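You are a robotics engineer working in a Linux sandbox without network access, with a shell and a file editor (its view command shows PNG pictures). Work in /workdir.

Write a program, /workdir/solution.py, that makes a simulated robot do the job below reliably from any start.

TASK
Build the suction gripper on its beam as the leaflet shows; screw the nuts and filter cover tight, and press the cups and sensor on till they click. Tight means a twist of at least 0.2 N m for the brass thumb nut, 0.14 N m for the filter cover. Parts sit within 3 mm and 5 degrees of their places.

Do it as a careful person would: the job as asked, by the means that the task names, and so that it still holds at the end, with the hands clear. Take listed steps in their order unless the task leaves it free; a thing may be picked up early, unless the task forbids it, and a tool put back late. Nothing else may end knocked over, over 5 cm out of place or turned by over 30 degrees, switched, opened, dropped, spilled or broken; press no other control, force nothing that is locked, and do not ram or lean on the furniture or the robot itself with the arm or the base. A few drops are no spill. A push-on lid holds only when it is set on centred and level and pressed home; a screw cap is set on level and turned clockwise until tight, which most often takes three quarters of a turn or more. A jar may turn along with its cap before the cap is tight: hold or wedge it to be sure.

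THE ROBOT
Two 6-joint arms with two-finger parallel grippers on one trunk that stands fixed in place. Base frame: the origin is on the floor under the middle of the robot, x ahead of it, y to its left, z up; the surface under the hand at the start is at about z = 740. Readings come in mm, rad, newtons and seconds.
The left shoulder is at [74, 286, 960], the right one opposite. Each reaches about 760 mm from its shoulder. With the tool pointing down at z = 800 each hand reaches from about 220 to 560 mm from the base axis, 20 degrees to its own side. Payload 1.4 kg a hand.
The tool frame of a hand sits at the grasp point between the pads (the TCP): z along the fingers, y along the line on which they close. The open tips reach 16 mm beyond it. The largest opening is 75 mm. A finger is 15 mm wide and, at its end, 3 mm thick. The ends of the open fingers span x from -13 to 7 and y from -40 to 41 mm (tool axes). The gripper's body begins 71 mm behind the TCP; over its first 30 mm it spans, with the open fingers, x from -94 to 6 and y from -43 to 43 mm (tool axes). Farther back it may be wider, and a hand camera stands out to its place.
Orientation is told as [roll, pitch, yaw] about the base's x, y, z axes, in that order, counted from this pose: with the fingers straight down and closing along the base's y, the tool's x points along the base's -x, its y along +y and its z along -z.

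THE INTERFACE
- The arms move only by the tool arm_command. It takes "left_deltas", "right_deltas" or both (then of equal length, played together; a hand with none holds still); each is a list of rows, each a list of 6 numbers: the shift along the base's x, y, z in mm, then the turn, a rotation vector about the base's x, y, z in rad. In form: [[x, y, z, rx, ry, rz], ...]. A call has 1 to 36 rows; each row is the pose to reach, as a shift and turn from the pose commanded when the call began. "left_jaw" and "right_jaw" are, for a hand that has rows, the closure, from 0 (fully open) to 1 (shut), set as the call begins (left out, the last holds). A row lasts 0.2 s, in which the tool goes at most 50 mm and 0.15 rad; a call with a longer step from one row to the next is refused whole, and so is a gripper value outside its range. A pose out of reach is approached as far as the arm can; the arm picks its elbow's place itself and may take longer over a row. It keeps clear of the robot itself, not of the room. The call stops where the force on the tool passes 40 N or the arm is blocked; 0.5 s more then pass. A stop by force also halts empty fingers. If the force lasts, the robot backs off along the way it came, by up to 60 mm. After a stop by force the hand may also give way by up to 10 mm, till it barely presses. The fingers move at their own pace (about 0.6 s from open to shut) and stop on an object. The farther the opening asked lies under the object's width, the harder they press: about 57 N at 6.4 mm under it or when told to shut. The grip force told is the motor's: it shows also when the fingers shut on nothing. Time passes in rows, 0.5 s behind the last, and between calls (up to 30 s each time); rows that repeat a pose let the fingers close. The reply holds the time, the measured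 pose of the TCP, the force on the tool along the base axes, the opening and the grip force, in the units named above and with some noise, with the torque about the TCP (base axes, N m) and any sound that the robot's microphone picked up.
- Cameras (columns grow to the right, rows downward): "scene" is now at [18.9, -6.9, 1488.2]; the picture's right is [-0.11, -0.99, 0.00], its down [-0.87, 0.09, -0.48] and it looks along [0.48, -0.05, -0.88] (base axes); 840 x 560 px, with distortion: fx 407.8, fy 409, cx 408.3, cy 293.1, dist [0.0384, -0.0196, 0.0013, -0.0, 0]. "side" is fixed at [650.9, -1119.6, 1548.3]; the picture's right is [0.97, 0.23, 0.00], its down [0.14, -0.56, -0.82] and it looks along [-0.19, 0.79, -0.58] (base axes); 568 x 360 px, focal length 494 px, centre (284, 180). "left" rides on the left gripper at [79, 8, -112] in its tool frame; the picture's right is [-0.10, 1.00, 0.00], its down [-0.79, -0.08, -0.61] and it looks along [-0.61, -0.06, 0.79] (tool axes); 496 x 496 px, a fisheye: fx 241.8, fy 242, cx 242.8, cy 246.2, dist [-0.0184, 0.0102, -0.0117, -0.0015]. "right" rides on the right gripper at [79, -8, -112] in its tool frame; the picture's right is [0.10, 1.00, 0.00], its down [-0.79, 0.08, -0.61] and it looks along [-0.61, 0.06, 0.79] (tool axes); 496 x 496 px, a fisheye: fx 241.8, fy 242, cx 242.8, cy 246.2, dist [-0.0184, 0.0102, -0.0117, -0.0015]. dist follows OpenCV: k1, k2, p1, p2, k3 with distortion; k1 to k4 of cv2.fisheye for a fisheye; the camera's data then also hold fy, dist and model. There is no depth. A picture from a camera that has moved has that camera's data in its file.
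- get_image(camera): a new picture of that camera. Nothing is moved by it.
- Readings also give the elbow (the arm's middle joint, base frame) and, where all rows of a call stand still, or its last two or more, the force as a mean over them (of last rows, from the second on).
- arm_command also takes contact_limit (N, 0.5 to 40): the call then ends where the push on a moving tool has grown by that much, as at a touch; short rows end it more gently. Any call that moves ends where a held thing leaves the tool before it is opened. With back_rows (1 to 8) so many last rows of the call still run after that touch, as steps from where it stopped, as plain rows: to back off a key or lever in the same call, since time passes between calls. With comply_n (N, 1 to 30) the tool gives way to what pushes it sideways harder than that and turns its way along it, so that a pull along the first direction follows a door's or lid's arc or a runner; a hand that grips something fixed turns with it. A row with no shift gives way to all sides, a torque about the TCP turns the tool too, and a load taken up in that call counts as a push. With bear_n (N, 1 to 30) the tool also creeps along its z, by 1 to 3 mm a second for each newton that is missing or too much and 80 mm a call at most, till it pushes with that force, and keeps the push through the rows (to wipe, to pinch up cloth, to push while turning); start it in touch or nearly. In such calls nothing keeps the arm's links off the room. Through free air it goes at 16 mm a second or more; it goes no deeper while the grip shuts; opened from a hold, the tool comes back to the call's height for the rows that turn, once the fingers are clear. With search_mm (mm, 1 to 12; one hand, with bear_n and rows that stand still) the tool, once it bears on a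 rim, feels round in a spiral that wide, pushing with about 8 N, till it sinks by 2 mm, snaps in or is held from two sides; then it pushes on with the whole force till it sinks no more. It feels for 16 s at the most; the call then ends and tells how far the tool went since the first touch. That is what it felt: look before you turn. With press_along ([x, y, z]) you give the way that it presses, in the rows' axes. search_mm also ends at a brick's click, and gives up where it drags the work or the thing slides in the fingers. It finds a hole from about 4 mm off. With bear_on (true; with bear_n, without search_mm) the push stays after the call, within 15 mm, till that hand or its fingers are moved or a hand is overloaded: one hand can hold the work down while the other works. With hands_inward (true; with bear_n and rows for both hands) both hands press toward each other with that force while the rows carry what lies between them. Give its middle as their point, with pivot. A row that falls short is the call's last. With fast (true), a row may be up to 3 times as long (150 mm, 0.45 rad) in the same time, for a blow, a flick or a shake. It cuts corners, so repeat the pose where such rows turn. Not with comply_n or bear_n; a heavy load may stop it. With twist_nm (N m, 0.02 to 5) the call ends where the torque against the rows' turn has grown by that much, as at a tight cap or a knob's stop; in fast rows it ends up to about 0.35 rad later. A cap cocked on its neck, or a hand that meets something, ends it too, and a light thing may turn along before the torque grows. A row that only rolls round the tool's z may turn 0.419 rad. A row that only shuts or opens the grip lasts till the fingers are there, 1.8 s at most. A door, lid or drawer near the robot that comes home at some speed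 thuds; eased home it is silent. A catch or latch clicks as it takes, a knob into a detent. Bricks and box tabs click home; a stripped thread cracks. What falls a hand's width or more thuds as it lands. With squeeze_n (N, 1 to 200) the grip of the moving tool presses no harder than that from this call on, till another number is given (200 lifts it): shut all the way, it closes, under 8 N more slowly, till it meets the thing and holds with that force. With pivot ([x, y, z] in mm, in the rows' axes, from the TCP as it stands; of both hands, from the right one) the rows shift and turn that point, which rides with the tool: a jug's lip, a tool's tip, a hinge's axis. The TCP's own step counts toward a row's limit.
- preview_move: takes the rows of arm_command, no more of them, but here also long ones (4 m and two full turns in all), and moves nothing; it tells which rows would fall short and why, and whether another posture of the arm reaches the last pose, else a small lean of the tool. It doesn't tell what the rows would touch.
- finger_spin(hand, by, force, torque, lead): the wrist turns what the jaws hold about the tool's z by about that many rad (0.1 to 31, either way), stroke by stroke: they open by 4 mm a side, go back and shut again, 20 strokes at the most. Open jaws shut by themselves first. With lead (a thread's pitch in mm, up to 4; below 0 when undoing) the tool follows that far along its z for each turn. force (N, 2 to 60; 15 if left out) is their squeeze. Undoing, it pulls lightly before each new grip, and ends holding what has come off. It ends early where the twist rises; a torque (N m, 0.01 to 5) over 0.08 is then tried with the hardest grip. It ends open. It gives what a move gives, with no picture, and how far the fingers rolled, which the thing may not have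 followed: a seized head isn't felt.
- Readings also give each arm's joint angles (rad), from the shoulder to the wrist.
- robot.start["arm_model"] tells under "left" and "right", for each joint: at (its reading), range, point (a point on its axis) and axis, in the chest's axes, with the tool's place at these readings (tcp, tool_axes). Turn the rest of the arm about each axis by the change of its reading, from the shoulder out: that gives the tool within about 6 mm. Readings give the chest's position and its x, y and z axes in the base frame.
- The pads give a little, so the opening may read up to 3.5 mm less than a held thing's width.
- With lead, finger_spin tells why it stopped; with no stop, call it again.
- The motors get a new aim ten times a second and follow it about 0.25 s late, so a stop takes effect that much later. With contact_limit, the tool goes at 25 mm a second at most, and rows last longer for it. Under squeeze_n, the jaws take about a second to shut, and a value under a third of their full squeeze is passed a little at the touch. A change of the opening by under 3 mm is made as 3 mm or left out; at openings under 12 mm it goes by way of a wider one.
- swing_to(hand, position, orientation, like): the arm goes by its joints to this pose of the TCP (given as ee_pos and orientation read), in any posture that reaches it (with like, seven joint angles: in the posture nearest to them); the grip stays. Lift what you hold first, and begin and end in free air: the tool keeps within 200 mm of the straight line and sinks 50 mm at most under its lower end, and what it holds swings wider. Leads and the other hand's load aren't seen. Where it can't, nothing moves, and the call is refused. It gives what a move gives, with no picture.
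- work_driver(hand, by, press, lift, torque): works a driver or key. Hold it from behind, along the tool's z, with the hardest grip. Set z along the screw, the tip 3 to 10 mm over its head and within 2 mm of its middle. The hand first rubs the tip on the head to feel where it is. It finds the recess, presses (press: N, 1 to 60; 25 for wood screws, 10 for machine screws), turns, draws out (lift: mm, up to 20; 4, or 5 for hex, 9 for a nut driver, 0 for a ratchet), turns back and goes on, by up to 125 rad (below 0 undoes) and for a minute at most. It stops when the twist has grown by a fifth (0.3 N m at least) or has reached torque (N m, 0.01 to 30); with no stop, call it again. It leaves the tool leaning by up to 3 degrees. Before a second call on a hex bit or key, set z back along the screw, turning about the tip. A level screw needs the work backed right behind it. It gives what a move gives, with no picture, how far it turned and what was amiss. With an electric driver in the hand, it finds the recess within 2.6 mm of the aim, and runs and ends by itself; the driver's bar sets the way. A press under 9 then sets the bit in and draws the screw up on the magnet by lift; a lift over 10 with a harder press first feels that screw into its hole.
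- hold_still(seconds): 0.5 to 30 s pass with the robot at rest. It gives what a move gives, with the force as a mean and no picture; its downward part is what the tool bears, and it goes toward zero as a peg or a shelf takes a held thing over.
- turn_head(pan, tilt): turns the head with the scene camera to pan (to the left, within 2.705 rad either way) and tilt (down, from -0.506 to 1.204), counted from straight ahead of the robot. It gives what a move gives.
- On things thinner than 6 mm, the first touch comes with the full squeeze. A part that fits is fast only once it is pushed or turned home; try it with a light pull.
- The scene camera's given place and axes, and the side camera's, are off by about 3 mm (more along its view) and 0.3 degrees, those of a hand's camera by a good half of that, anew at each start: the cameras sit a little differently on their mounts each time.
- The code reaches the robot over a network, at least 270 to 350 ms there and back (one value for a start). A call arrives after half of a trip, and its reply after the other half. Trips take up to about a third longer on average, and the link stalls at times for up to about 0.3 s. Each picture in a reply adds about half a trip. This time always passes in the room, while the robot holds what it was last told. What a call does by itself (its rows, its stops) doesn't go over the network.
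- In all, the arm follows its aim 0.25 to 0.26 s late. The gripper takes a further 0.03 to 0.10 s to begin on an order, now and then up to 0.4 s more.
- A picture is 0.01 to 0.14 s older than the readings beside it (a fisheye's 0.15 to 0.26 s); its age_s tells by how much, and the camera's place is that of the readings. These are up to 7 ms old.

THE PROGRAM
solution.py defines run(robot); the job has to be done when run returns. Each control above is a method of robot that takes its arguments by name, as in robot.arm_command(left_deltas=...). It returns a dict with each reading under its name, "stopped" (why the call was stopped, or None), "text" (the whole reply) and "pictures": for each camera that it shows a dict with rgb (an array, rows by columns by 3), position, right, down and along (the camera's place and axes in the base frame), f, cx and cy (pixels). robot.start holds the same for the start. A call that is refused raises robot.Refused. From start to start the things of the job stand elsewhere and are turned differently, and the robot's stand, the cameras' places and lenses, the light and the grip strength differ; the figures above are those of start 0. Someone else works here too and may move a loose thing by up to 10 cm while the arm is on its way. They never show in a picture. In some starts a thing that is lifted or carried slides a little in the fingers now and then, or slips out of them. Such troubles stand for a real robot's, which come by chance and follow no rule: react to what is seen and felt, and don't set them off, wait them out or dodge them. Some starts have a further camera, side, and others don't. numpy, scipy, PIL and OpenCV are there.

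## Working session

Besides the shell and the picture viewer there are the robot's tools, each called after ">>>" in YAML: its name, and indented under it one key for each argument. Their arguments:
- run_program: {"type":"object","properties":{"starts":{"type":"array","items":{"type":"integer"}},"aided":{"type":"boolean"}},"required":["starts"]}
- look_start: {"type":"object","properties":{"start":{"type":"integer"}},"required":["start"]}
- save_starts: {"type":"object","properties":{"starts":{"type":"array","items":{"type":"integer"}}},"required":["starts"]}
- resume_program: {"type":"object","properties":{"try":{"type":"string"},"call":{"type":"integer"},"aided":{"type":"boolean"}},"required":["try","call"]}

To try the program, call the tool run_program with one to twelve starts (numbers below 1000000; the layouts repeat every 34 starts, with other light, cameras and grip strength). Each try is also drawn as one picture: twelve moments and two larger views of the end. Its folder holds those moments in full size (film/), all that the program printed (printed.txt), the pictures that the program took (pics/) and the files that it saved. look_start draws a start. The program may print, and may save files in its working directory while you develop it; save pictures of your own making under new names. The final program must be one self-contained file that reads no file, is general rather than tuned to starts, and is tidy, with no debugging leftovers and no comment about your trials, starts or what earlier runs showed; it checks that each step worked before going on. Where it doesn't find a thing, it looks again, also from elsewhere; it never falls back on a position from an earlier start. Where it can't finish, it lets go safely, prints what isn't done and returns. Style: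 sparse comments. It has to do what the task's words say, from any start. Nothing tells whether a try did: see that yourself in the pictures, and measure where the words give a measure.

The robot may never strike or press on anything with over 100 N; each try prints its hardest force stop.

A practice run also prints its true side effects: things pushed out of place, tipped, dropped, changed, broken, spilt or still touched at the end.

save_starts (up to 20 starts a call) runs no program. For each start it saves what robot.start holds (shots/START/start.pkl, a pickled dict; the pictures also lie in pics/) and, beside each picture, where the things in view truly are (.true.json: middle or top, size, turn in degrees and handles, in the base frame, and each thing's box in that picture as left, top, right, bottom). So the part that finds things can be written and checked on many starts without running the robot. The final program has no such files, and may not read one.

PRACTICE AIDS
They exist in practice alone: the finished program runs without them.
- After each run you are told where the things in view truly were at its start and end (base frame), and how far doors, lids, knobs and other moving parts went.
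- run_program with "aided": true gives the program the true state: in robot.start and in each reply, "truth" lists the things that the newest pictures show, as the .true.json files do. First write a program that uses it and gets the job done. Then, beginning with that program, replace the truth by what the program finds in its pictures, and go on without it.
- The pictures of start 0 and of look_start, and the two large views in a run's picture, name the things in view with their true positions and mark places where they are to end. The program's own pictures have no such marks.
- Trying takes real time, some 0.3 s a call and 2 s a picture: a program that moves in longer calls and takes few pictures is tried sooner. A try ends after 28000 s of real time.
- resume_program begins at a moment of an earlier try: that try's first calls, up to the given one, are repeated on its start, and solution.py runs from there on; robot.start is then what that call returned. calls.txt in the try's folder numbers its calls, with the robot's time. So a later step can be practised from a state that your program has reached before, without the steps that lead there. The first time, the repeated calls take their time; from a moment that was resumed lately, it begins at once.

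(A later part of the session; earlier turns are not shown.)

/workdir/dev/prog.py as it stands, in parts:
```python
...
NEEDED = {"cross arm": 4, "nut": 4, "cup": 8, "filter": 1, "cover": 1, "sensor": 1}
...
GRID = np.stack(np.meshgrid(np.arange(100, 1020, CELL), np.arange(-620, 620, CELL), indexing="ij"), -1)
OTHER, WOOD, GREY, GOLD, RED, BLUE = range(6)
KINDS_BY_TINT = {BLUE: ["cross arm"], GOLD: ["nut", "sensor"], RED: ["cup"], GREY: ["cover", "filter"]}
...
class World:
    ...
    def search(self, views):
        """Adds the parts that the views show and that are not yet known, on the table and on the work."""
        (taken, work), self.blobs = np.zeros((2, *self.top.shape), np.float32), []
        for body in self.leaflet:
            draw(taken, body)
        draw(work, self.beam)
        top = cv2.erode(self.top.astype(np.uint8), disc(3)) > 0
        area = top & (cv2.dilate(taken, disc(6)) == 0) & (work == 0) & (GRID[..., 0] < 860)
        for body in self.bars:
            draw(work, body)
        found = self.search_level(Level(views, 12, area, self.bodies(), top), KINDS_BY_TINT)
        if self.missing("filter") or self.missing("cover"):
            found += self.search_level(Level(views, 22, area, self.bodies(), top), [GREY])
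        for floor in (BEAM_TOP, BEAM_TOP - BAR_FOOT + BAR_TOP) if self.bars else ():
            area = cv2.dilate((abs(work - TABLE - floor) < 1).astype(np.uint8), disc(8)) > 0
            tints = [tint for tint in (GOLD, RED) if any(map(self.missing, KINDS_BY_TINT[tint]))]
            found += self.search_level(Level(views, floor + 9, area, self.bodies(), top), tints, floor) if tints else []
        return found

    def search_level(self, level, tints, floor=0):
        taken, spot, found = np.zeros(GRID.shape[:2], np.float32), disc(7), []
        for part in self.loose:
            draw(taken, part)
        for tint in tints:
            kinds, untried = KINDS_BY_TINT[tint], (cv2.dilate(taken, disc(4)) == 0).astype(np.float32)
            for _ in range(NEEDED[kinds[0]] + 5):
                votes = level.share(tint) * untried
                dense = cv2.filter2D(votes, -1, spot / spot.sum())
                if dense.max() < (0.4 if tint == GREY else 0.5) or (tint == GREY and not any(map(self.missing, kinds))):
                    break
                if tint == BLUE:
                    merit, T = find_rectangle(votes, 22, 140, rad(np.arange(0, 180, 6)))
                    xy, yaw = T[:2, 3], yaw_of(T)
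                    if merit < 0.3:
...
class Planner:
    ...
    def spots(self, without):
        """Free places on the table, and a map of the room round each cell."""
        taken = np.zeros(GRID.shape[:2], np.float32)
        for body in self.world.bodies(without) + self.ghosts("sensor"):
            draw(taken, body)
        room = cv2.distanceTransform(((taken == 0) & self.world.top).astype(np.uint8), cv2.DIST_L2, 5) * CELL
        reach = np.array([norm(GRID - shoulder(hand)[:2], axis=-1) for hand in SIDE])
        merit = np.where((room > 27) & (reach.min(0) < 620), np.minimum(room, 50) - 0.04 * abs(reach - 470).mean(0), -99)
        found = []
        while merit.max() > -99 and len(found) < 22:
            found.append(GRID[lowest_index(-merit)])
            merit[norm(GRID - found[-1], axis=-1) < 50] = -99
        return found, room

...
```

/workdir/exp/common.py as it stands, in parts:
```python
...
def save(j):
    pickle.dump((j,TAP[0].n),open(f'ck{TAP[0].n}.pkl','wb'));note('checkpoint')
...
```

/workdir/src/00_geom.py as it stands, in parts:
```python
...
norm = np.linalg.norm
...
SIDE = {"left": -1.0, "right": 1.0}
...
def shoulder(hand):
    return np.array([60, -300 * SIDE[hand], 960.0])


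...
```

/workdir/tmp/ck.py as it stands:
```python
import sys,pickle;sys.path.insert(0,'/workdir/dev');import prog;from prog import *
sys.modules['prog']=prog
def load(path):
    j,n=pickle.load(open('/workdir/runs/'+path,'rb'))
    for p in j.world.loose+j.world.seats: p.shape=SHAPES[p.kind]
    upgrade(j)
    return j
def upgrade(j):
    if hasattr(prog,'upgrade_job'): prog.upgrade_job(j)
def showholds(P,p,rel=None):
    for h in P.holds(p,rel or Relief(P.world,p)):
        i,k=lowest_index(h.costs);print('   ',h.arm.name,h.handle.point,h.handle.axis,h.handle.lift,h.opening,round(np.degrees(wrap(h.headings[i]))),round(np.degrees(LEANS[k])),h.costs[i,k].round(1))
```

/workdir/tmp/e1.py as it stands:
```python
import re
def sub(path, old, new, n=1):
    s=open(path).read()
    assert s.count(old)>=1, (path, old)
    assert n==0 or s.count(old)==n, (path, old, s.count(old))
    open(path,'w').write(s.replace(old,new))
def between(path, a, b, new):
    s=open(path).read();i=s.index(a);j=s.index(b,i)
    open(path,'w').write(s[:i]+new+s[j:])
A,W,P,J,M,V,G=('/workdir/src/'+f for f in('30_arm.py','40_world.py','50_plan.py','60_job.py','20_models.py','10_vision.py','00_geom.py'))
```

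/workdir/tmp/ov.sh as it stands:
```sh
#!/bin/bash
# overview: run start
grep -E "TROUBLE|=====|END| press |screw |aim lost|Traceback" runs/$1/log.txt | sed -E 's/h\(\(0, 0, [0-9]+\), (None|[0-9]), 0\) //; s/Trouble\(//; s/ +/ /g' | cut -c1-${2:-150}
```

```bash
cd /workdir; grep -h "blob \['cover\|=====" runs/046_start26/log.txt | cut -c1-170; for f in runs/04[3-6]*/log.txt; do awk -v f=$f '/ held cup/{s=$5} / slid\?/{if($4>s+0.12)s=$4} / TAP /{l=$0; gsub(/\[[^]]*\]/,"X",l); split(l,a," "); if(a[7]<5.6 && s<0.6) print substr(f,6,12), s, $0}' $f; done | sed 's/ \+/ /g' | cut -c1-200
```

```text
  30   65.8   blob ['cover', 'filter'] 0 [ 708.03 -186.95] 0.82 0.23 ('filter', array([ 713.6, -181.8,  751.1]), 0)
  30   65.8   blob ['cover', 'filter'] 0 [ 681.17 -188.52] 0.68 0.8 ('cover', array([ 690.8, -187. ,  757.7]), 0)
  30   65.8   blob ['cover', 'filter'] 0 [360.56 -68.78] 0.62 0.13 ('filter', array([361.2, -70.7, 759. ]), 0)
  30   65.8   blob ['cover', 'filter'] 0 [ 848.84 -110.13] 0.6 0.39 ('filter', array([ 848.1, -111.7,  747.5]), 94)
  44  116.3   blob ['cover', 'filter'] 0 [ 812.8  -426.75] 0.71 0.0 ('filter', array([ 812.4, -427. ,  751.1]), 0)
  44  116.3   blob ['cover', 'filter'] 0 [ 844.75 -422.78] 0.7 0.0 ('filter', array([ 844.7, -422.8,  751.1]), 0)
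  44  116.3   blob ['cover', 'filter'] 0 [ 774.42 -428.49] 0.68 0.0 ('cover', array([ 774.6, -428.4,  757.7]), 0)
  44  116.3   blob ['cover', 'filter'] 0 [ 851.03 -265.36] 0.59 0.01 ('filter', array([ 851.4, -265.5,  751.1]), 0)
  44  116.3   blob ['cover', 'filter'] 0 [ 851.05 -307.54] 0.58 0.02 ('filter', array([ 851.6, -307.6,  751.1]), 0)
  44  116.3   blob ['cover', 'filter'] 0 [ 850.18 -348.69] 0.57 0.02 ('filter', array([ 850. , -348.9,  751. ]), 0)
  44  116.3   blob ['cover', 'filter'] 0 [ 808.79 -381.96] 0.69 0.0 None
  44  116.3   blob ['cover', 'filter'] 0 [ 759.48 -385.53] 0.64 0.0 None
  44  116.3   blob ['cover', 'filter'] 0 [ 784.54 -384.94] 0.64 0.0 ('filter', array([ 784.5, -385. ,  751.1]), 0)
  44  116.3   blob ['cover', 'filter'] 0 [ 820.49 -245.53] 0.61 0.0 ('filter', array([ 820.9, -245.1,  751.1]), 0)
  44  116.3   blob ['cover', 'filter'] 0 [ 819.93 -327.37] 0.61 0.01 ('filter', array([ 820.5, -326.9,  751. ]), 0)
  44  116.3   blob ['cover', 'filter'] 0 [ 820.28 -287.22] 0.59 0.01 ('filter', array([ 820. , -287.5,  751.1]), 0)
  44  116.3 =====   0.6 cross arm at [354. 106.] tilt 0 right h((0, 0, 22), 0, 0) o38 pick(100,20) -> SEAT [ 546. -164.] (-0,20)
 101  227.4 =====   1.4 nut       at [618. -35.] tilt 0 right h((0, 0, 13), None, 0) o42 pick(15,35) -> SEAT [ 546. -164.] (15,35)
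 120  262.6 =====   2.3 nut       at [470. 195.] tilt 0 right h((0, 0, 13), None, 0) o42 pick(52,40) -> SEAT [ 546. -164.] (15,40)
 227  551.5 =====   0.6 cup       at [ 483. -235.] tilt 0 right h((0, 0, 13), None, 0) o39 pick(7,30) -> SEAT [ 602. -164.] (15,30)
 266  615.5 =====   0.1 cup       at [ 378. -292.] tilt 0 right h((0, 0, 13), None, 0) o39 pick(0,20) -> SEAT [ 490. -164.] (15,20)
 350  782.3   blob ['cover', 'filter'] 0 [ 773.37 -430.38] 0.87 0.0 ('cover', array([ 773.4, -430.4,  757.7]), 0)
 350  782.3   blob ['cover', 'filter'] 0 [ 815.24 -428.3 ] 0.87 0.0 ('cover', array([ 815.3, -428.3,  757.7]), 0)
 350  782.3   blob ['cover', 'filter'] 0 [ 846.33 -423.14] 0.86 0.0 ('filter', array([ 846.3, -423.2,  751.1]), 0)
 350  782.3   blob ['cover', 'filter'] 0 [ 852.27 -292.58] 0.84 0.01 ('filter', array([ 851.9, -292.7,  751. ]), 0)
 350  782.3   blob ['cover', 'filter'] 0 [ 851.92 -361.82] 0.83 0.04 ('filter', array([ 853.4, -361.8,  751.1]), 0)
 350  782.3   blob ['cover', 'filter'] 0 [ 852.06 -393.19] 0.83 0.02 ('filter', array([ 852.2, -393.3,  751.1]), 0)
 350  782.3   blob ['cover', 'filter'] 0 [ 822.46 -196.89] 0.88 0.02 ('filter', array([ 824.3, -194.5,  751.1]), 0)
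 350  782.3   blob ['cover', 'filter'] 0 [ 824.98 -238.52] 0.88 0.0 ('filter', array([ 824.5, -239.1,  751. ]), 0)
 350  782.3   blob ['cover', 'filter'] 0 [ 824.77 -280.37] 0.88 0.01 ('filter', array([ 824.3, -280.8,  751.1]), 0)
 350  782.3   blob ['cover', 'filter'] 0 [ 823.61 -354.18] 0.87 0.01 ('filter', array([ 823. , -354.7,  751.1]), 0)
 350  782.3   blob ['cover', 'filter'] 0 [ 798.26 -386.52] 0.87 0.0 None
 350  782.3   blob ['cover', 'filter'] 0 [ 757.2  -388.76] 0.87 0.0 None
 379  851.7   blob ['cover', 'filter'] 0 [ 850.57 -104.7 ] 0.67 0.11 ('filter', array([ 852.3, -106.2,  748.2]), 91)
 379  851.7   blob ['cover', 'filter'] 0 [ 587.97 -445.2 ] 0.64 0.55 ('filter', array([ 584.1, -440.7,  751. ]), 0)
 379  851.7 =====   0.1 filter    at [ 584. -441.] tilt 0 right h((0, 0, 16), None, 0) o32 pick(-15,20) -> SEAT [ 546. -223.] (7,20)
 410  904.2 =====   3.1 cover     at [ 691. -187.] tilt 0 right h((0, 0, 24), None, 0) o46 pick(38,45) -> SEAT [ 546. -223.] (7,45)
043_start21/ 0.52 1630 3683.1 TAP [0. 0.] [0.01 0.12] [-0.35 -0.24 5.16] 4.75 [0.86 0.47] [([486.0, -160.0, 831.0], 7, -68.0, [818.0, 843.0])]
043_start22/ 0.47 988 2243.9 TAP [0. 0.] [-0.19 0.22] [-1.27 0.08 4.01] 3.12 [-1.67 0.86] [([553.0, 72.0, 830.0], 23, -94.0, [814.0, 845.0])]
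043_start22/ 0.53 1668 3722.0 TAP [0. 0.] [ 0.07 -0.22] [-1.49 0.03 3.58] 0.78 [ 0.69 -0.3 ] [([437.0, 166.0, 827.0], 3, -113.0, [815.0, 839.0])]
043_start33/ 0.35 979 2329.0 TAP [0. 0.] [-2.2 -0.28] [-3.64 -0.05 2.03] -1.3 [ 1.78 -0.62] [([492.0, 19.0, 830.0], 34, 142.0, [813.0, 846.0])]
043_start33/ 0.34 981 2331.6 TAP [0. 0.] [-2.2 -0.28] [-4.05 0.03 -2.75] -6.49 [ 2.12 -0.64] [([493.0, 20.0, 829.0], 38, 141.0, [812.0, 846.0])]
043_start33/ 0.16 1003 2362.9 TAP [0. 0.] [-1.54 -0.11] [-2.68 -0.15 5.61] 3.26 [ 0.55 -0.8 ] [([496.0, 21.0, 835.0], 51, 138.0, [817.0, 852.0])]
043_start33/ 0.57 1124 2615.9 TAP [0. 0.] [-0.45 -0.09] [-1.96 -0.16 3.82] 2.05 [ 0.51 -1.69] [([386.0, 22.0, 827.0], 4, 135.0, [815.0, 839.0])]
043_start33/ 0.5 1273 2930.2 TAP [0. 0.] [0.26 0.08] [-0.45 -0.13 4.97] 4.41 [-2.82 -0.07] [([386.0, -70.0, 829.0], 4, -113.0, [816.0, 841.0])]
043_start33/ 0.53 1275 2932.7 TAP [0. 0.] [0.26 0.08] [-0.75 -0.11 3.85] 2.91 [-2.74 -0.01] [([386.0, -70.0, 827.0], 3, -113.0, [815.0, 839.0])]
045_start27/ 0.58 318 705.3 TAP [0. 0.] [-0.63 -0.19] [-1.53 -0.17 5.01] 3.63 [-4.67 0.48] [([548.0, -162.0, 829.0], 6, -32.0, [816.0, 842.0])]
046_start12/ 0.59 218 544.1 TAP [-0.88 -0.12] [-1.13 0.01] [-0.67 -0.06 6.1 ] 5.53 [-13.69 1.41] [([497.0, -18.0, 829.0], 12, 147.0, [815.0, 843.0])]
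046_start12/ 0.56 220 546.6 TAP [-0.88 -0.12] [-1.13 0.01] [-0.99 -0.2 6.15] 5.31 [-13.86 1.54] [([497.0, -18.0, 828.0], 12, 146.0, [814.0, 843.0])]
046_start12/ 0.57 270 637.5 TAP [-0.12 -0.04] [-0.1 0.11] [-2.52 -0.23 4.35] 2.04 [7.71 0.8 ] [([387.0, -20.0, 827.0], 6, -82.0, [814.0, 840.0])]
046_start9/l 0.52 307 681.6 TAP [0. 0.] [ 0.08 -0.1 ] [-0.45 -0.04 0.75] 0.33 [-10.6 0.31] [([479.0, 28.0, 829.0], 41, 39.0, [811.0, 846.0])]
```

```bash
cd /workdir; ls shots/26/pics runs/046_start26/v | head -40; cat tmp/w2.py | head -60
```

```text
runs/046_start26/v:
0003_survey.pkl
0005_survey.pkl
0007_survey.pkl
0009_survey.pkl
0011_survey.pkl
0013_survey.pkl
0015_survey.pkl
0018_survey.pkl
0020_survey.pkl
0022_survey.pkl
0024_survey.pkl
0026_survey.pkl
0028_survey.pkl
0030_survey.pkl
0033_inspect.pkl
0035_inspect.pkl
0037_inspect.pkl
0040_inspect.pkl
0042_inspect.pkl
0044_inspect.pkl
0047_refit.pkl
0049_refit.pkl
0056_held.pkl
0063_held.pkl
0067_held.pkl
0075_held.pkl
0082_held.pkl
0089_held.pkl
0093_held.pkl
0097_held.pkl
0101_measure.pkl
0103_refit.pkl
0105_refit.pkl
0112_held.pkl
0116_inspect.pkl
0118_inspect.pkl
0120_inspect.pkl
0123_refit.pkl
0125_refit.pkl
from ck import *
import glob,json
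for run in sys.argv[2:]:
    f=min(glob.glob(f'/workdir/runs/{run}/ck/*.pkl'),key=lambda f:int(f.split('/')[-1][:-4]));n=int(f.split('/')[-1][:-4])
    j=load(f[len('/workdir/runs/'):]);w=j.world;w.loose=[];V=[]
    for g in sorted(glob.glob(f'/workdir/runs/{run}/v/*survey.pkl')):
        if int(g.split('/')[-1][:4])<=n:
            v=pickle.load(open(g,'rb'))[0];v.image=v.image.astype(np.float32)
            if v.score: V.append(v)
    if sys.argv[1]=='q': prog.note=lambda *a:None
    t=time.time();w.search(V)
    s=int(run.split('start')[1])%34;T={}
    for g in glob.glob(f'/workdir/shots/{s}/pics/*.true.json'):
        for x in json.load(open(g))['things']: T[(x['name'],tuple(x['centre']))]=x
    print(run,len(V),{k:w.missing(k) for k in NEEDED if w.missing(k)},len(w.loose),round(time.time()-t),'s',[(p.kind,p.centre[:2].round().tolist(),round(np.degrees(tilt_of(p.T))),round(p.score,2)) for p in w.loose if p.score<.4 or not p.upright])
    for x in T.values():
        p=min(w.loose,key=lambda p:norm(p.centre[:2]-x['centre'][:2]))
        if norm(p.centre-x['centre'])>20 or abs(np.degrees(tilt_of(p.T))-x['tilt'])>15: print('    WRONG',x['name'],x['centre'],x['tilt'],p.kind,p.centre.round(),round(np.degrees(tilt_of(p.T))))
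```

View /workdir/shots/26/pics/000_scene.png

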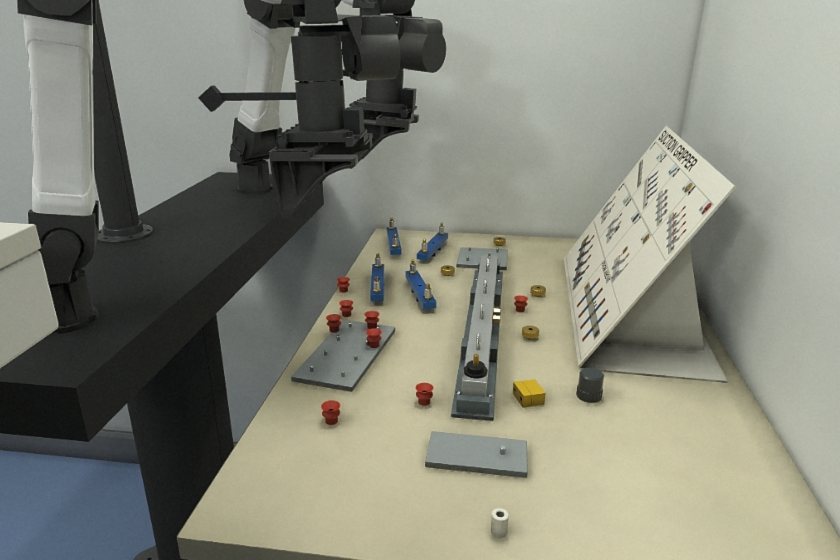

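```bash
cd /workdir/tmp; cat > e32.py <<'E'
from e1 import *
sub(W,'''& (work == 0) & (GRID[..., 0] < 860)''','''& (work == 0) & (REACH.min(0) < 740)''')
sub(W,'''OTHER, WOOD,''','''REACH = np.array([norm(GRID - shoulder(hand)[:2], axis=-1) for hand in SIDE])
OTHER, WOOD,''')
sub(W,'''for _ in range(NEEDED[kinds[0]] + 5):''','''for _ in range(NEEDED[kinds[0]] + (9 if tint == GREY else 5)):''')
sub(P,'''        reach = np.array([norm(GRID - shoulder(hand)[:2], axis=-1) for hand in SIDE])
        merit = np.where((room > 27) & (reach.min(0) < 620), np.minimum(room, 50) - 0.04 * abs(reach - 470).mean(0), -99)''','''        merit = np.where((room > 27) & (REACH.min(0) < 620), np.minimum(room, 50) - 0.04 * abs(REACH - 470).mean(0), -99)''')
E
python3 e32.py; cd ..; python3 build.py; cat src/00_geom.py | sed -n 95,190p; python3 - <<'E'
import json,glob,numpy as np
for s in range(34):
    T={}
    for g in glob.glob(f'/workdir/shots/{s}/pics/*.true.json'):
        for x in json.load(open(g))['things']: T[(x['name'],tuple(x['centre']))]=x
    out=[]
    for x in T.values():
        c=np.array(x['centre']);d=min(np.hypot(c[0]-74,c[1]-286),np.hypot(c[0]-74,c[1]+286))
        if d>655: out.append((x['name'][-12:],x['centre'],x['tilt'],round(d)))
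    if out: print(s,out)
E
ls runs | grep "start\(2\|23\|36\|57\|16\)$"
```

```text
def twist(x, centre):
    """Shift by x[:3] and turn by x[3:] about the centre."""
    R = expm(x[3:6])
    return pose(R, centre + x[:3] - R @ centre)


def turned(T, angle, centre):
    return twist(np.r_[0, 0, 0, 0, 0, angle], centre) @ T


def gap(A, B):
    """The shift and turn that take pose A to pose B."""
    return np.r_[B[:3, 3] - A[:3, 3], logm(B[:3, :3] @ A[:3, :3].T)]


def yaw_of(T):
    return np.arctan2(-T[0, 1], T[1, 1])


def tilt_of(T):
    return np.arccos(np.clip(T[2, 2], -1, 1))


# ---------------------------------------------------------------- kinematics

SIDE = {"left": -1.0, "right": 1.0}
DOWN = np.diag([-1.0, 1.0, -1.0])
UPPER, FORE, BEND = 264.0, np.hypot(245, 60), np.arctan2(60, 245)
WRIST = np.array([-44, 0, -166.3])  # tool axes
Q_MIN = np.array([-2.583, -1.536, BEND + 0.06, -1.536, 0.035, -2.059])
Q_MAX = np.array([3.019, 2.059, 3.054, 1.536, 3.107, 2.059])


def shoulder(hand):
    return np.array([60, -300 * SIDE[hand], 960.0])


def bearing(v):
    return np.arctan2(v[1], v[0])


def tool_pose(p, heading, lean, roll=0.0):
    """Fingers leaning forward from straight down toward the heading; they close level unless rolled."""
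    return pose(rz(heading) @ ry(-lean) @ DOWN @ rz(roll), p)


def chain(hand, q):
    """Joint axes, a point on each, and the tool's pose."""
    s = SIDE[hand]
    R1 = rz(s * q[0])
    R2 = R1 @ ry(q[1])
    R3 = R2 @ ry(q[2] - np.pi / 2)
    R4 = R3 @ ry(q[3] - np.pi / 2)
    R5 = R4 @ rx(-s * (q[4] - np.pi / 2))
    R6 = R5 @ rz(-s * q[5])
    points = np.cumsum([shoulder(hand), 20 * R1[:, 0], UPPER * R2[:, 2], R3 @ [245, 0, 60], -74 * R4[:, 2], 0 * UP], 0)
    axes = np.array([s * UP, R1[:, 1], R1[:, 1], R1[:, 1], -s * R4[:, 0], -s * R5[:, 2]])
    return axes, points, pose(R6 @ DOWN, points[5] - R6 @ DOWN @ WRIST)


def forward(hand, q):
    return chain(hand, q)[2]


def inverse(hand, T):
    """Joint angles for tool poses; the elbow is straight where a pose is too far."""
    s, R = SIDE[hand], T[..., :3, :3] @ DOWN
    x, y, z = np.moveaxis(T[..., :3, 3] + T[..., :3, :3] @ WRIST - shoulder(hand), -1, 0)
    swing = np.arctan2(y, x)
    cos, sin = np.cos(swing)[..., None], np.sin(swing)[..., None]
    ahead, aside = cos * R[..., 0, :] + sin * R[..., 1, :], cos * R[..., 1, :] - sin * R[..., 0, :]
    pitch = np.arctan2(ahead[..., 2], R[..., 2, 2])
    u, v = np.hypot(x, y) - 20 + 74 * np.sin(pitch), z + 74 * np.cos(pitch)
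    d = np.hypot(u, v)
    q2 = np.arctan2(u, v) - np.arccos(np.clip((UPPER**2 + d * d - FORE**2) / (2 * UPPER * d), -1, 1))
    q3 = np.pi + BEND - np.arccos(np.clip((UPPER**2 + FORE**2 - d * d) / (2 * UPPER * FORE), -1, 1))
    q5 = np.pi / 2 + s * np.arcsin(np.clip(aside[..., 2], -1, 1))
    return np.stack([s * swing, q2, q3, pitch - q2 - q3 + np.pi, q5, -s * np.arctan2(aside[..., 0], aside[..., 1])], -1)


def jacobian(hand, q, point=None):
    axes, points, T = chain(hand, q)
    return np.vstack([np.cross(axes, (T[:3, 3] if point is None else point) - points).T, axes.T])


def gravity(hand, q):
    """Rough torque of the arm's weight on each joint, N m."""
    axes, p, T = chain(hand, q)
    links = [(1, 1.4, (p[1] + p[2]) / 2), (2, 1.0, (p[2] + p[3]) / 2), (3, 0.45, (p[3] + p[4]) / 2),
             (5, 0.9, apply(T, [-35, 0, -100]))]
    torque = np.zeros(6)
    for last, mass, centre in links:
        lever = centre - p[:last + 1]
        torque[:last + 1] += 9.81e-3 * mass * (axes[:last + 1, 1] * lever[:, 0] - axes[:last + 1, 0] * lever[:, 1])
    return torque
1 [('ss thumb nut', [734.0, 343.0, 747.0], 0, 662)]
2 [('ss thumb nut', [758.0, 222.0, 747.0], 0, 687)]
13 [('ss thumb nut', [731.0, 254.0, 747.0], 0, 658)]
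16 [(' suction cup', [783.0, -127.0, 751.0], 0, 727), (' suction cup', [782.0, -178.0, 751.0], 0, 716)]
18 [('ue cross arm', [792.0, 387.0, 763.0], 0, 725)]
23 [(' suction cup', [689.0, -46.0, 751.0], 0, 660), ('ss thumb nut', [793.0, 272.0, 747.0], 0, 719)]
043_start36
043_start57
```

```bash
cd /workdir; bash tmp/ov.sh 043_start36 170 | head -50; bash tmp/ov.sh 043_start57 170 | head -50
```

```text
 42 105.3 ===== 12.8 cup at [654. -35.] tilt 0 right h((0, 0, 13), None, 6.5) PINCH 30 o39 pick(38,45) -> [ 412.5 -295. ] (0,40)
 66 156.8 ===== 19.6 nut at [753. 220.] tilt 0 left h((0, 0, 13), None, 0.5) PINCH 30 o34 pick(-15,55) -> [462.5 187.5] (-15,45)
 68 168.1 aim lost [ 0.82 66.82 -82.34 54.1 0.18 -1.72] [ 1. 1. -1. 1. -1. -1.] [ 6.4 0.1 -1.2]
 70 171.2 TROUBLE Moved('no room for the fingers at the nut')
 72 176.6 ===== 0.9 cross arm at [440. 49.] tilt 0 right o38 pick(93,25) -> SEAT [ 592. -164.] (0,25)
 73 183.2 aim lost [ 16.64 -0.03 -90.02 61.37 24.24 19.21] [-1. -1. 1. 1. -1. 1.] [-0.3 -1. 1.5]
 105 242.7 ===== 5.9 cup at [ 658. -110.] tilt 0 right o39 pick(-7,40) -> [452.5 92.5] (45,40)
 125 284.0 ===== 2.2 cross arm at [389. 55.] tilt 0 right o38 pick(99,35) -> SEAT [592. -72.] (0,35)
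 180 383.3 ===== 3.4 nut at [515. 101.] tilt 0 left o42 pick(-38,20) -> [390. 87.5] (-30,20)
 200 423.4 ===== 4.5 cross arm at [477. 334.] tilt 0 left o38 pick(108,30) -> SEAT [592. 113.] (0,30)
 258 530.1 ===== 6.1 cross arm at [405. 216.] tilt 0 left o38 pick(-99,45) -> SEAT [592. 21.] (0,45)
 288 587.6 ===== 0.3 nut at [388. 89.] tilt 0 right o42 pick(52,25) -> SEAT [ 592. -164.] (15,25)
 313 638.5 screw nut right [ 30. 67.5 -37.5]
 427 993.7 ===== 4.5 nut at [523. 48.] tilt 0 left o42 pick(-75,30) -> SEAT [592. 113.] (-22,30)
 445 1033.6 TROUBLE Moved('the nut is not in the fingers')
 453 1051.2 ===== 11.1 nut at [638. 373.] tilt 96 left o42 pick(20,50) -> [407.5 137.5] (-105,-30)
 455 1065.9 TROUBLE Moved('no room for the fingers at the nut')
 457 1070.4 ===== 14.6 nut at [632. 374.] tilt 96 left h((0, 0, 13), None, 4.5) o42 pick(20,55) -> [375. 242.5] (45,-25)
 475 1110.0 ===== 0.6 nut at [373. 241.] tilt 0 left o42 pick(-7,30) -> SEAT [592. 113.] (-22,30)
 569 1279.0 TROUBLE 'the nut does not sit on its seat')
 571 1285.0 ===== 5.3 nut at [625. 109.] tilt 0 left o42 pick(-15,35) -> [390. 87.5] (-30,35)
 591 1324.3 ===== 1.2 nut at [392. 90.] tilt 0 right o42 pick(52,35) -> SEAT [592. -72.] (22,35)
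 621 1382.1 screw nut right [ 40. 67.5 -22.5]
 721 1692.9 ===== 13.2 sensor at [506. -38.] tilt 90 right o43 pick(22,50) -> [375. -17.5] (120,-25)
 740 1737.0 TROUBLE Moved('the nut is not where it was')
 749 1761.6 ===== 24.3 nut at [756. 226.] tilt 0 left h((0, 0, 13), None, 0.5) PINCH 30 o34 pick(-30,60) -> [485. 307.5] (0,50)
 753 1773.9 TROUBLE Moved('the nut is not where it was')
 761 1791.3 ===== 23.3 nut at [753. 227.] tilt 0 left h((0, 0, 13), None, 0.5) PINCH 30 o34 pick(-30,60) -> [485. 307.5] (0,50)
 774 1822.6 TROUBLE 'the fingers did not take the nut')
 776 1827.2 TROUBLE Moved('the nut is not where it was')
 784 1847.5 TROUBLE Moved('the nut is not where it was')
 821 1931.8 TROUBLE Moved('the nut is not where it was')
 829 1951.3 TROUBLE Moved('the nut is not where it was')
 838 1973.7 ===== 27.2 nut at [753. 225.] tilt 0 left h((0, 0, 13), None, 0.5) PINCH 30 o34 pick(-30,60) -> [485. 307.5] (0,50)
 840 1980.1 TROUBLE Moved('no room for the fingers at the nut')
 842 1987.4 TROUBLE Moved('the nut is not where it was')
 850 2007.4 TROUBLE Moved('the nut is not where it was')
 858 2026.1 ===== 28.1 nut at [756. 225.] tilt 0 left h((0, 0, 13), None, 0.5) PINCH 30 o34 pick(-30,60) -> [485. 307.5] (0,50)
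 860 2033.4 TROUBLE Moved('no room for the fingers at the nut')
 862 2041.1 TROUBLE Moved('the nut is not where it was')
 870 2060.9 TROUBLE Moved('the nut is not where it was')
 878 2078.8 TROUBLE Moved('the nut is not where it was')
 886 2100.2 TROUBLE Moved('the nut is not where it was')
 894 2118.0 ===== 28.3 nut at [757. 225.] tilt 0 left h((0, 0, 13), None, 0.5) PINCH 30 o34 pick(-30,60) -> [485. 307.5] (0,50)
 907 2150.0 TROUBLE 'the fingers did not take the nut')
 909 2154.8 TROUBLE Moved('the nut is not where it was')
 917 2175.1 TROUBLE Moved('the nut is not where it was')
 37 92.8 ===== 12.1 cross arm at [555. 404.] tilt 0 left h((0, -56.15, 35), None, 0) o27 pick(7,20) -> [395. 92.5] (-60,20)
 55 130.6 ===== 5.6 nut at [664. 128.] tilt 0 left o42 pick(-15,35) -> [517.5 182.5] (-15,35)
 71 160.6 TROUBLE Moved('the nut is not in the fingers')
 80 178.6 ===== 25.9 nut at [792. 278.] tilt 0 left h((0, 0, 13), None, 0.5) PINCH 30 o34 pick(-7,60) -> [482.5 290. ] (0,50)
 85 193.3 TROUBLE Moved('no room for the fingers at the nut')
 87 198.3 ===== 1.4 cross arm at [508. 22.] tilt 0 left o38 pick(-82,30) -> SEAT [596. 122.] (-0,30)
 92 209.7 TROUBLE Moved('a part nearby has been moved')
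 102 236.8 ===== 6.4 cup at [690. -41.] tilt 0 right o39 pick(15,50) -> [ 510. -432.5] (-15,50)
 119 271.1 ===== 2.7 cross arm at [506. 20.] tilt 0 right o38 pick(98,35) -> SEAT [595. -63.] (-0,35)
 136 305.4 TROUBLE Moved('the cross arm is not in the fingers')
 144 323.3 ===== 1.2 cross arm at [414. 325.] tilt 0 left o38 pick(41,30) -> SEAT [596. 122.] (-0,30)
 176 382.4 ===== 4.8 cup at [ 682. -132.] tilt 0 right o39 pick(15,40) -> [ 437.5 -415. ] (-15,40)
 202 439.4 ===== 1.5 cross arm at [403. 150.] tilt 0 right o38 pick(78,25) -> SEAT [ 595. -156.] (-0,25)
 234 497.1 ===== 2.6 cross arm at [457. 97.] tilt 0 right o38 pick(89,35) -> SEAT [595. -63.] (-0,35)
 263 550.0 ===== 17.4 cross arm at [478. 17.] tilt 81 left h((0, -56.15, 35), None, 0) o27 pick(-11,55) -> [427.5 175. ] (30,-15)
 284 594.9 ===== 3.1 cross arm at [461. 130.] tilt 0 left o38 pick(-60,40) -> SEAT [596. 29.] (-0,40)
 316 652.6 ===== 0.6 nut at [467. 229.] tilt 0 left o42 pick(-7,30) -> SEAT [596. 122.] (-15,30)
 340 693.5 screw nut left [ 35. 30. -67.5]
 439 982.9 ===== 1.9 nut at [674. 185.] tilt 0 left o42 pick(-7,40) -> SEAT [596. 29.] (-22,40)
 465 1027.7 screw nut left [ 40. 15. -67.5]
 586 1370.0 TROUBLE Moved('the nut is not where it was')
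 594 1386.3 TROUBLE Moved('the nut is not where it was')
 602 1405.8 TROUBLE Moved('the nut is not where it was')
 610 1423.7 TROUBLE Moved('the nut is not where it was')
 618 1443.2 TROUBLE Moved('the nut is not where it was')
 626 1461.6 TROUBLE Moved('the nut is not where it was')
 634 1481.5 TROUBLE Moved('the nut is not where it was')
 642 1499.3 TROUBLE Moved('the nut is not where it was')
 650 1518.7 TROUBLE Moved('the nut is not where it was')
 658 1536.2 TROUBLE Moved('the nut is not where it was')
 666 1556.2 TROUBLE Moved('the nut is not where it was')
 674 1572.8 TROUBLE Moved('the nut is not where it was')
 682 1592.2 TROUBLE Moved('the nut is not where it was')
 690 1608.8 TROUBLE Moved('the nut is not where it was')
 698 1628.4 TROUBLE Moved('the nut is not where it was')
 706 1645.3 TROUBLE Moved('the nut is not where it was')
 714 1665.3 TROUBLE Moved('the nut is not where it was')
 722 1682.8 TROUBLE Moved('the nut is not where it was')
 730 1702.1 TROUBLE Moved('the nut is not where it was')
 738 1719.9 TROUBLE Moved('the nut is not where it was')
 746 1739.7 TROUBLE Moved('the nut is not where it was')
```

```bash
cd /workdir; python3 - <<'E'
from PIL import Image
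import glob
ims=[Image.open(f'shots/{s}/pics/000_scene.png') for s in (2,16,23,18)]
W=Image.new('RGB',(1680,1120))
for i,im in enumerate(ims): W.paste(im,((i%2)*840,(i//2)*560))
W.save('tmp/a.png')
E
ls runs | grep -E "start(16|50|84|18|52)$"; ls runs | cut -c1-3 | sort -u | tr '\n' ' '
```

```text
043 044 045 046 
```

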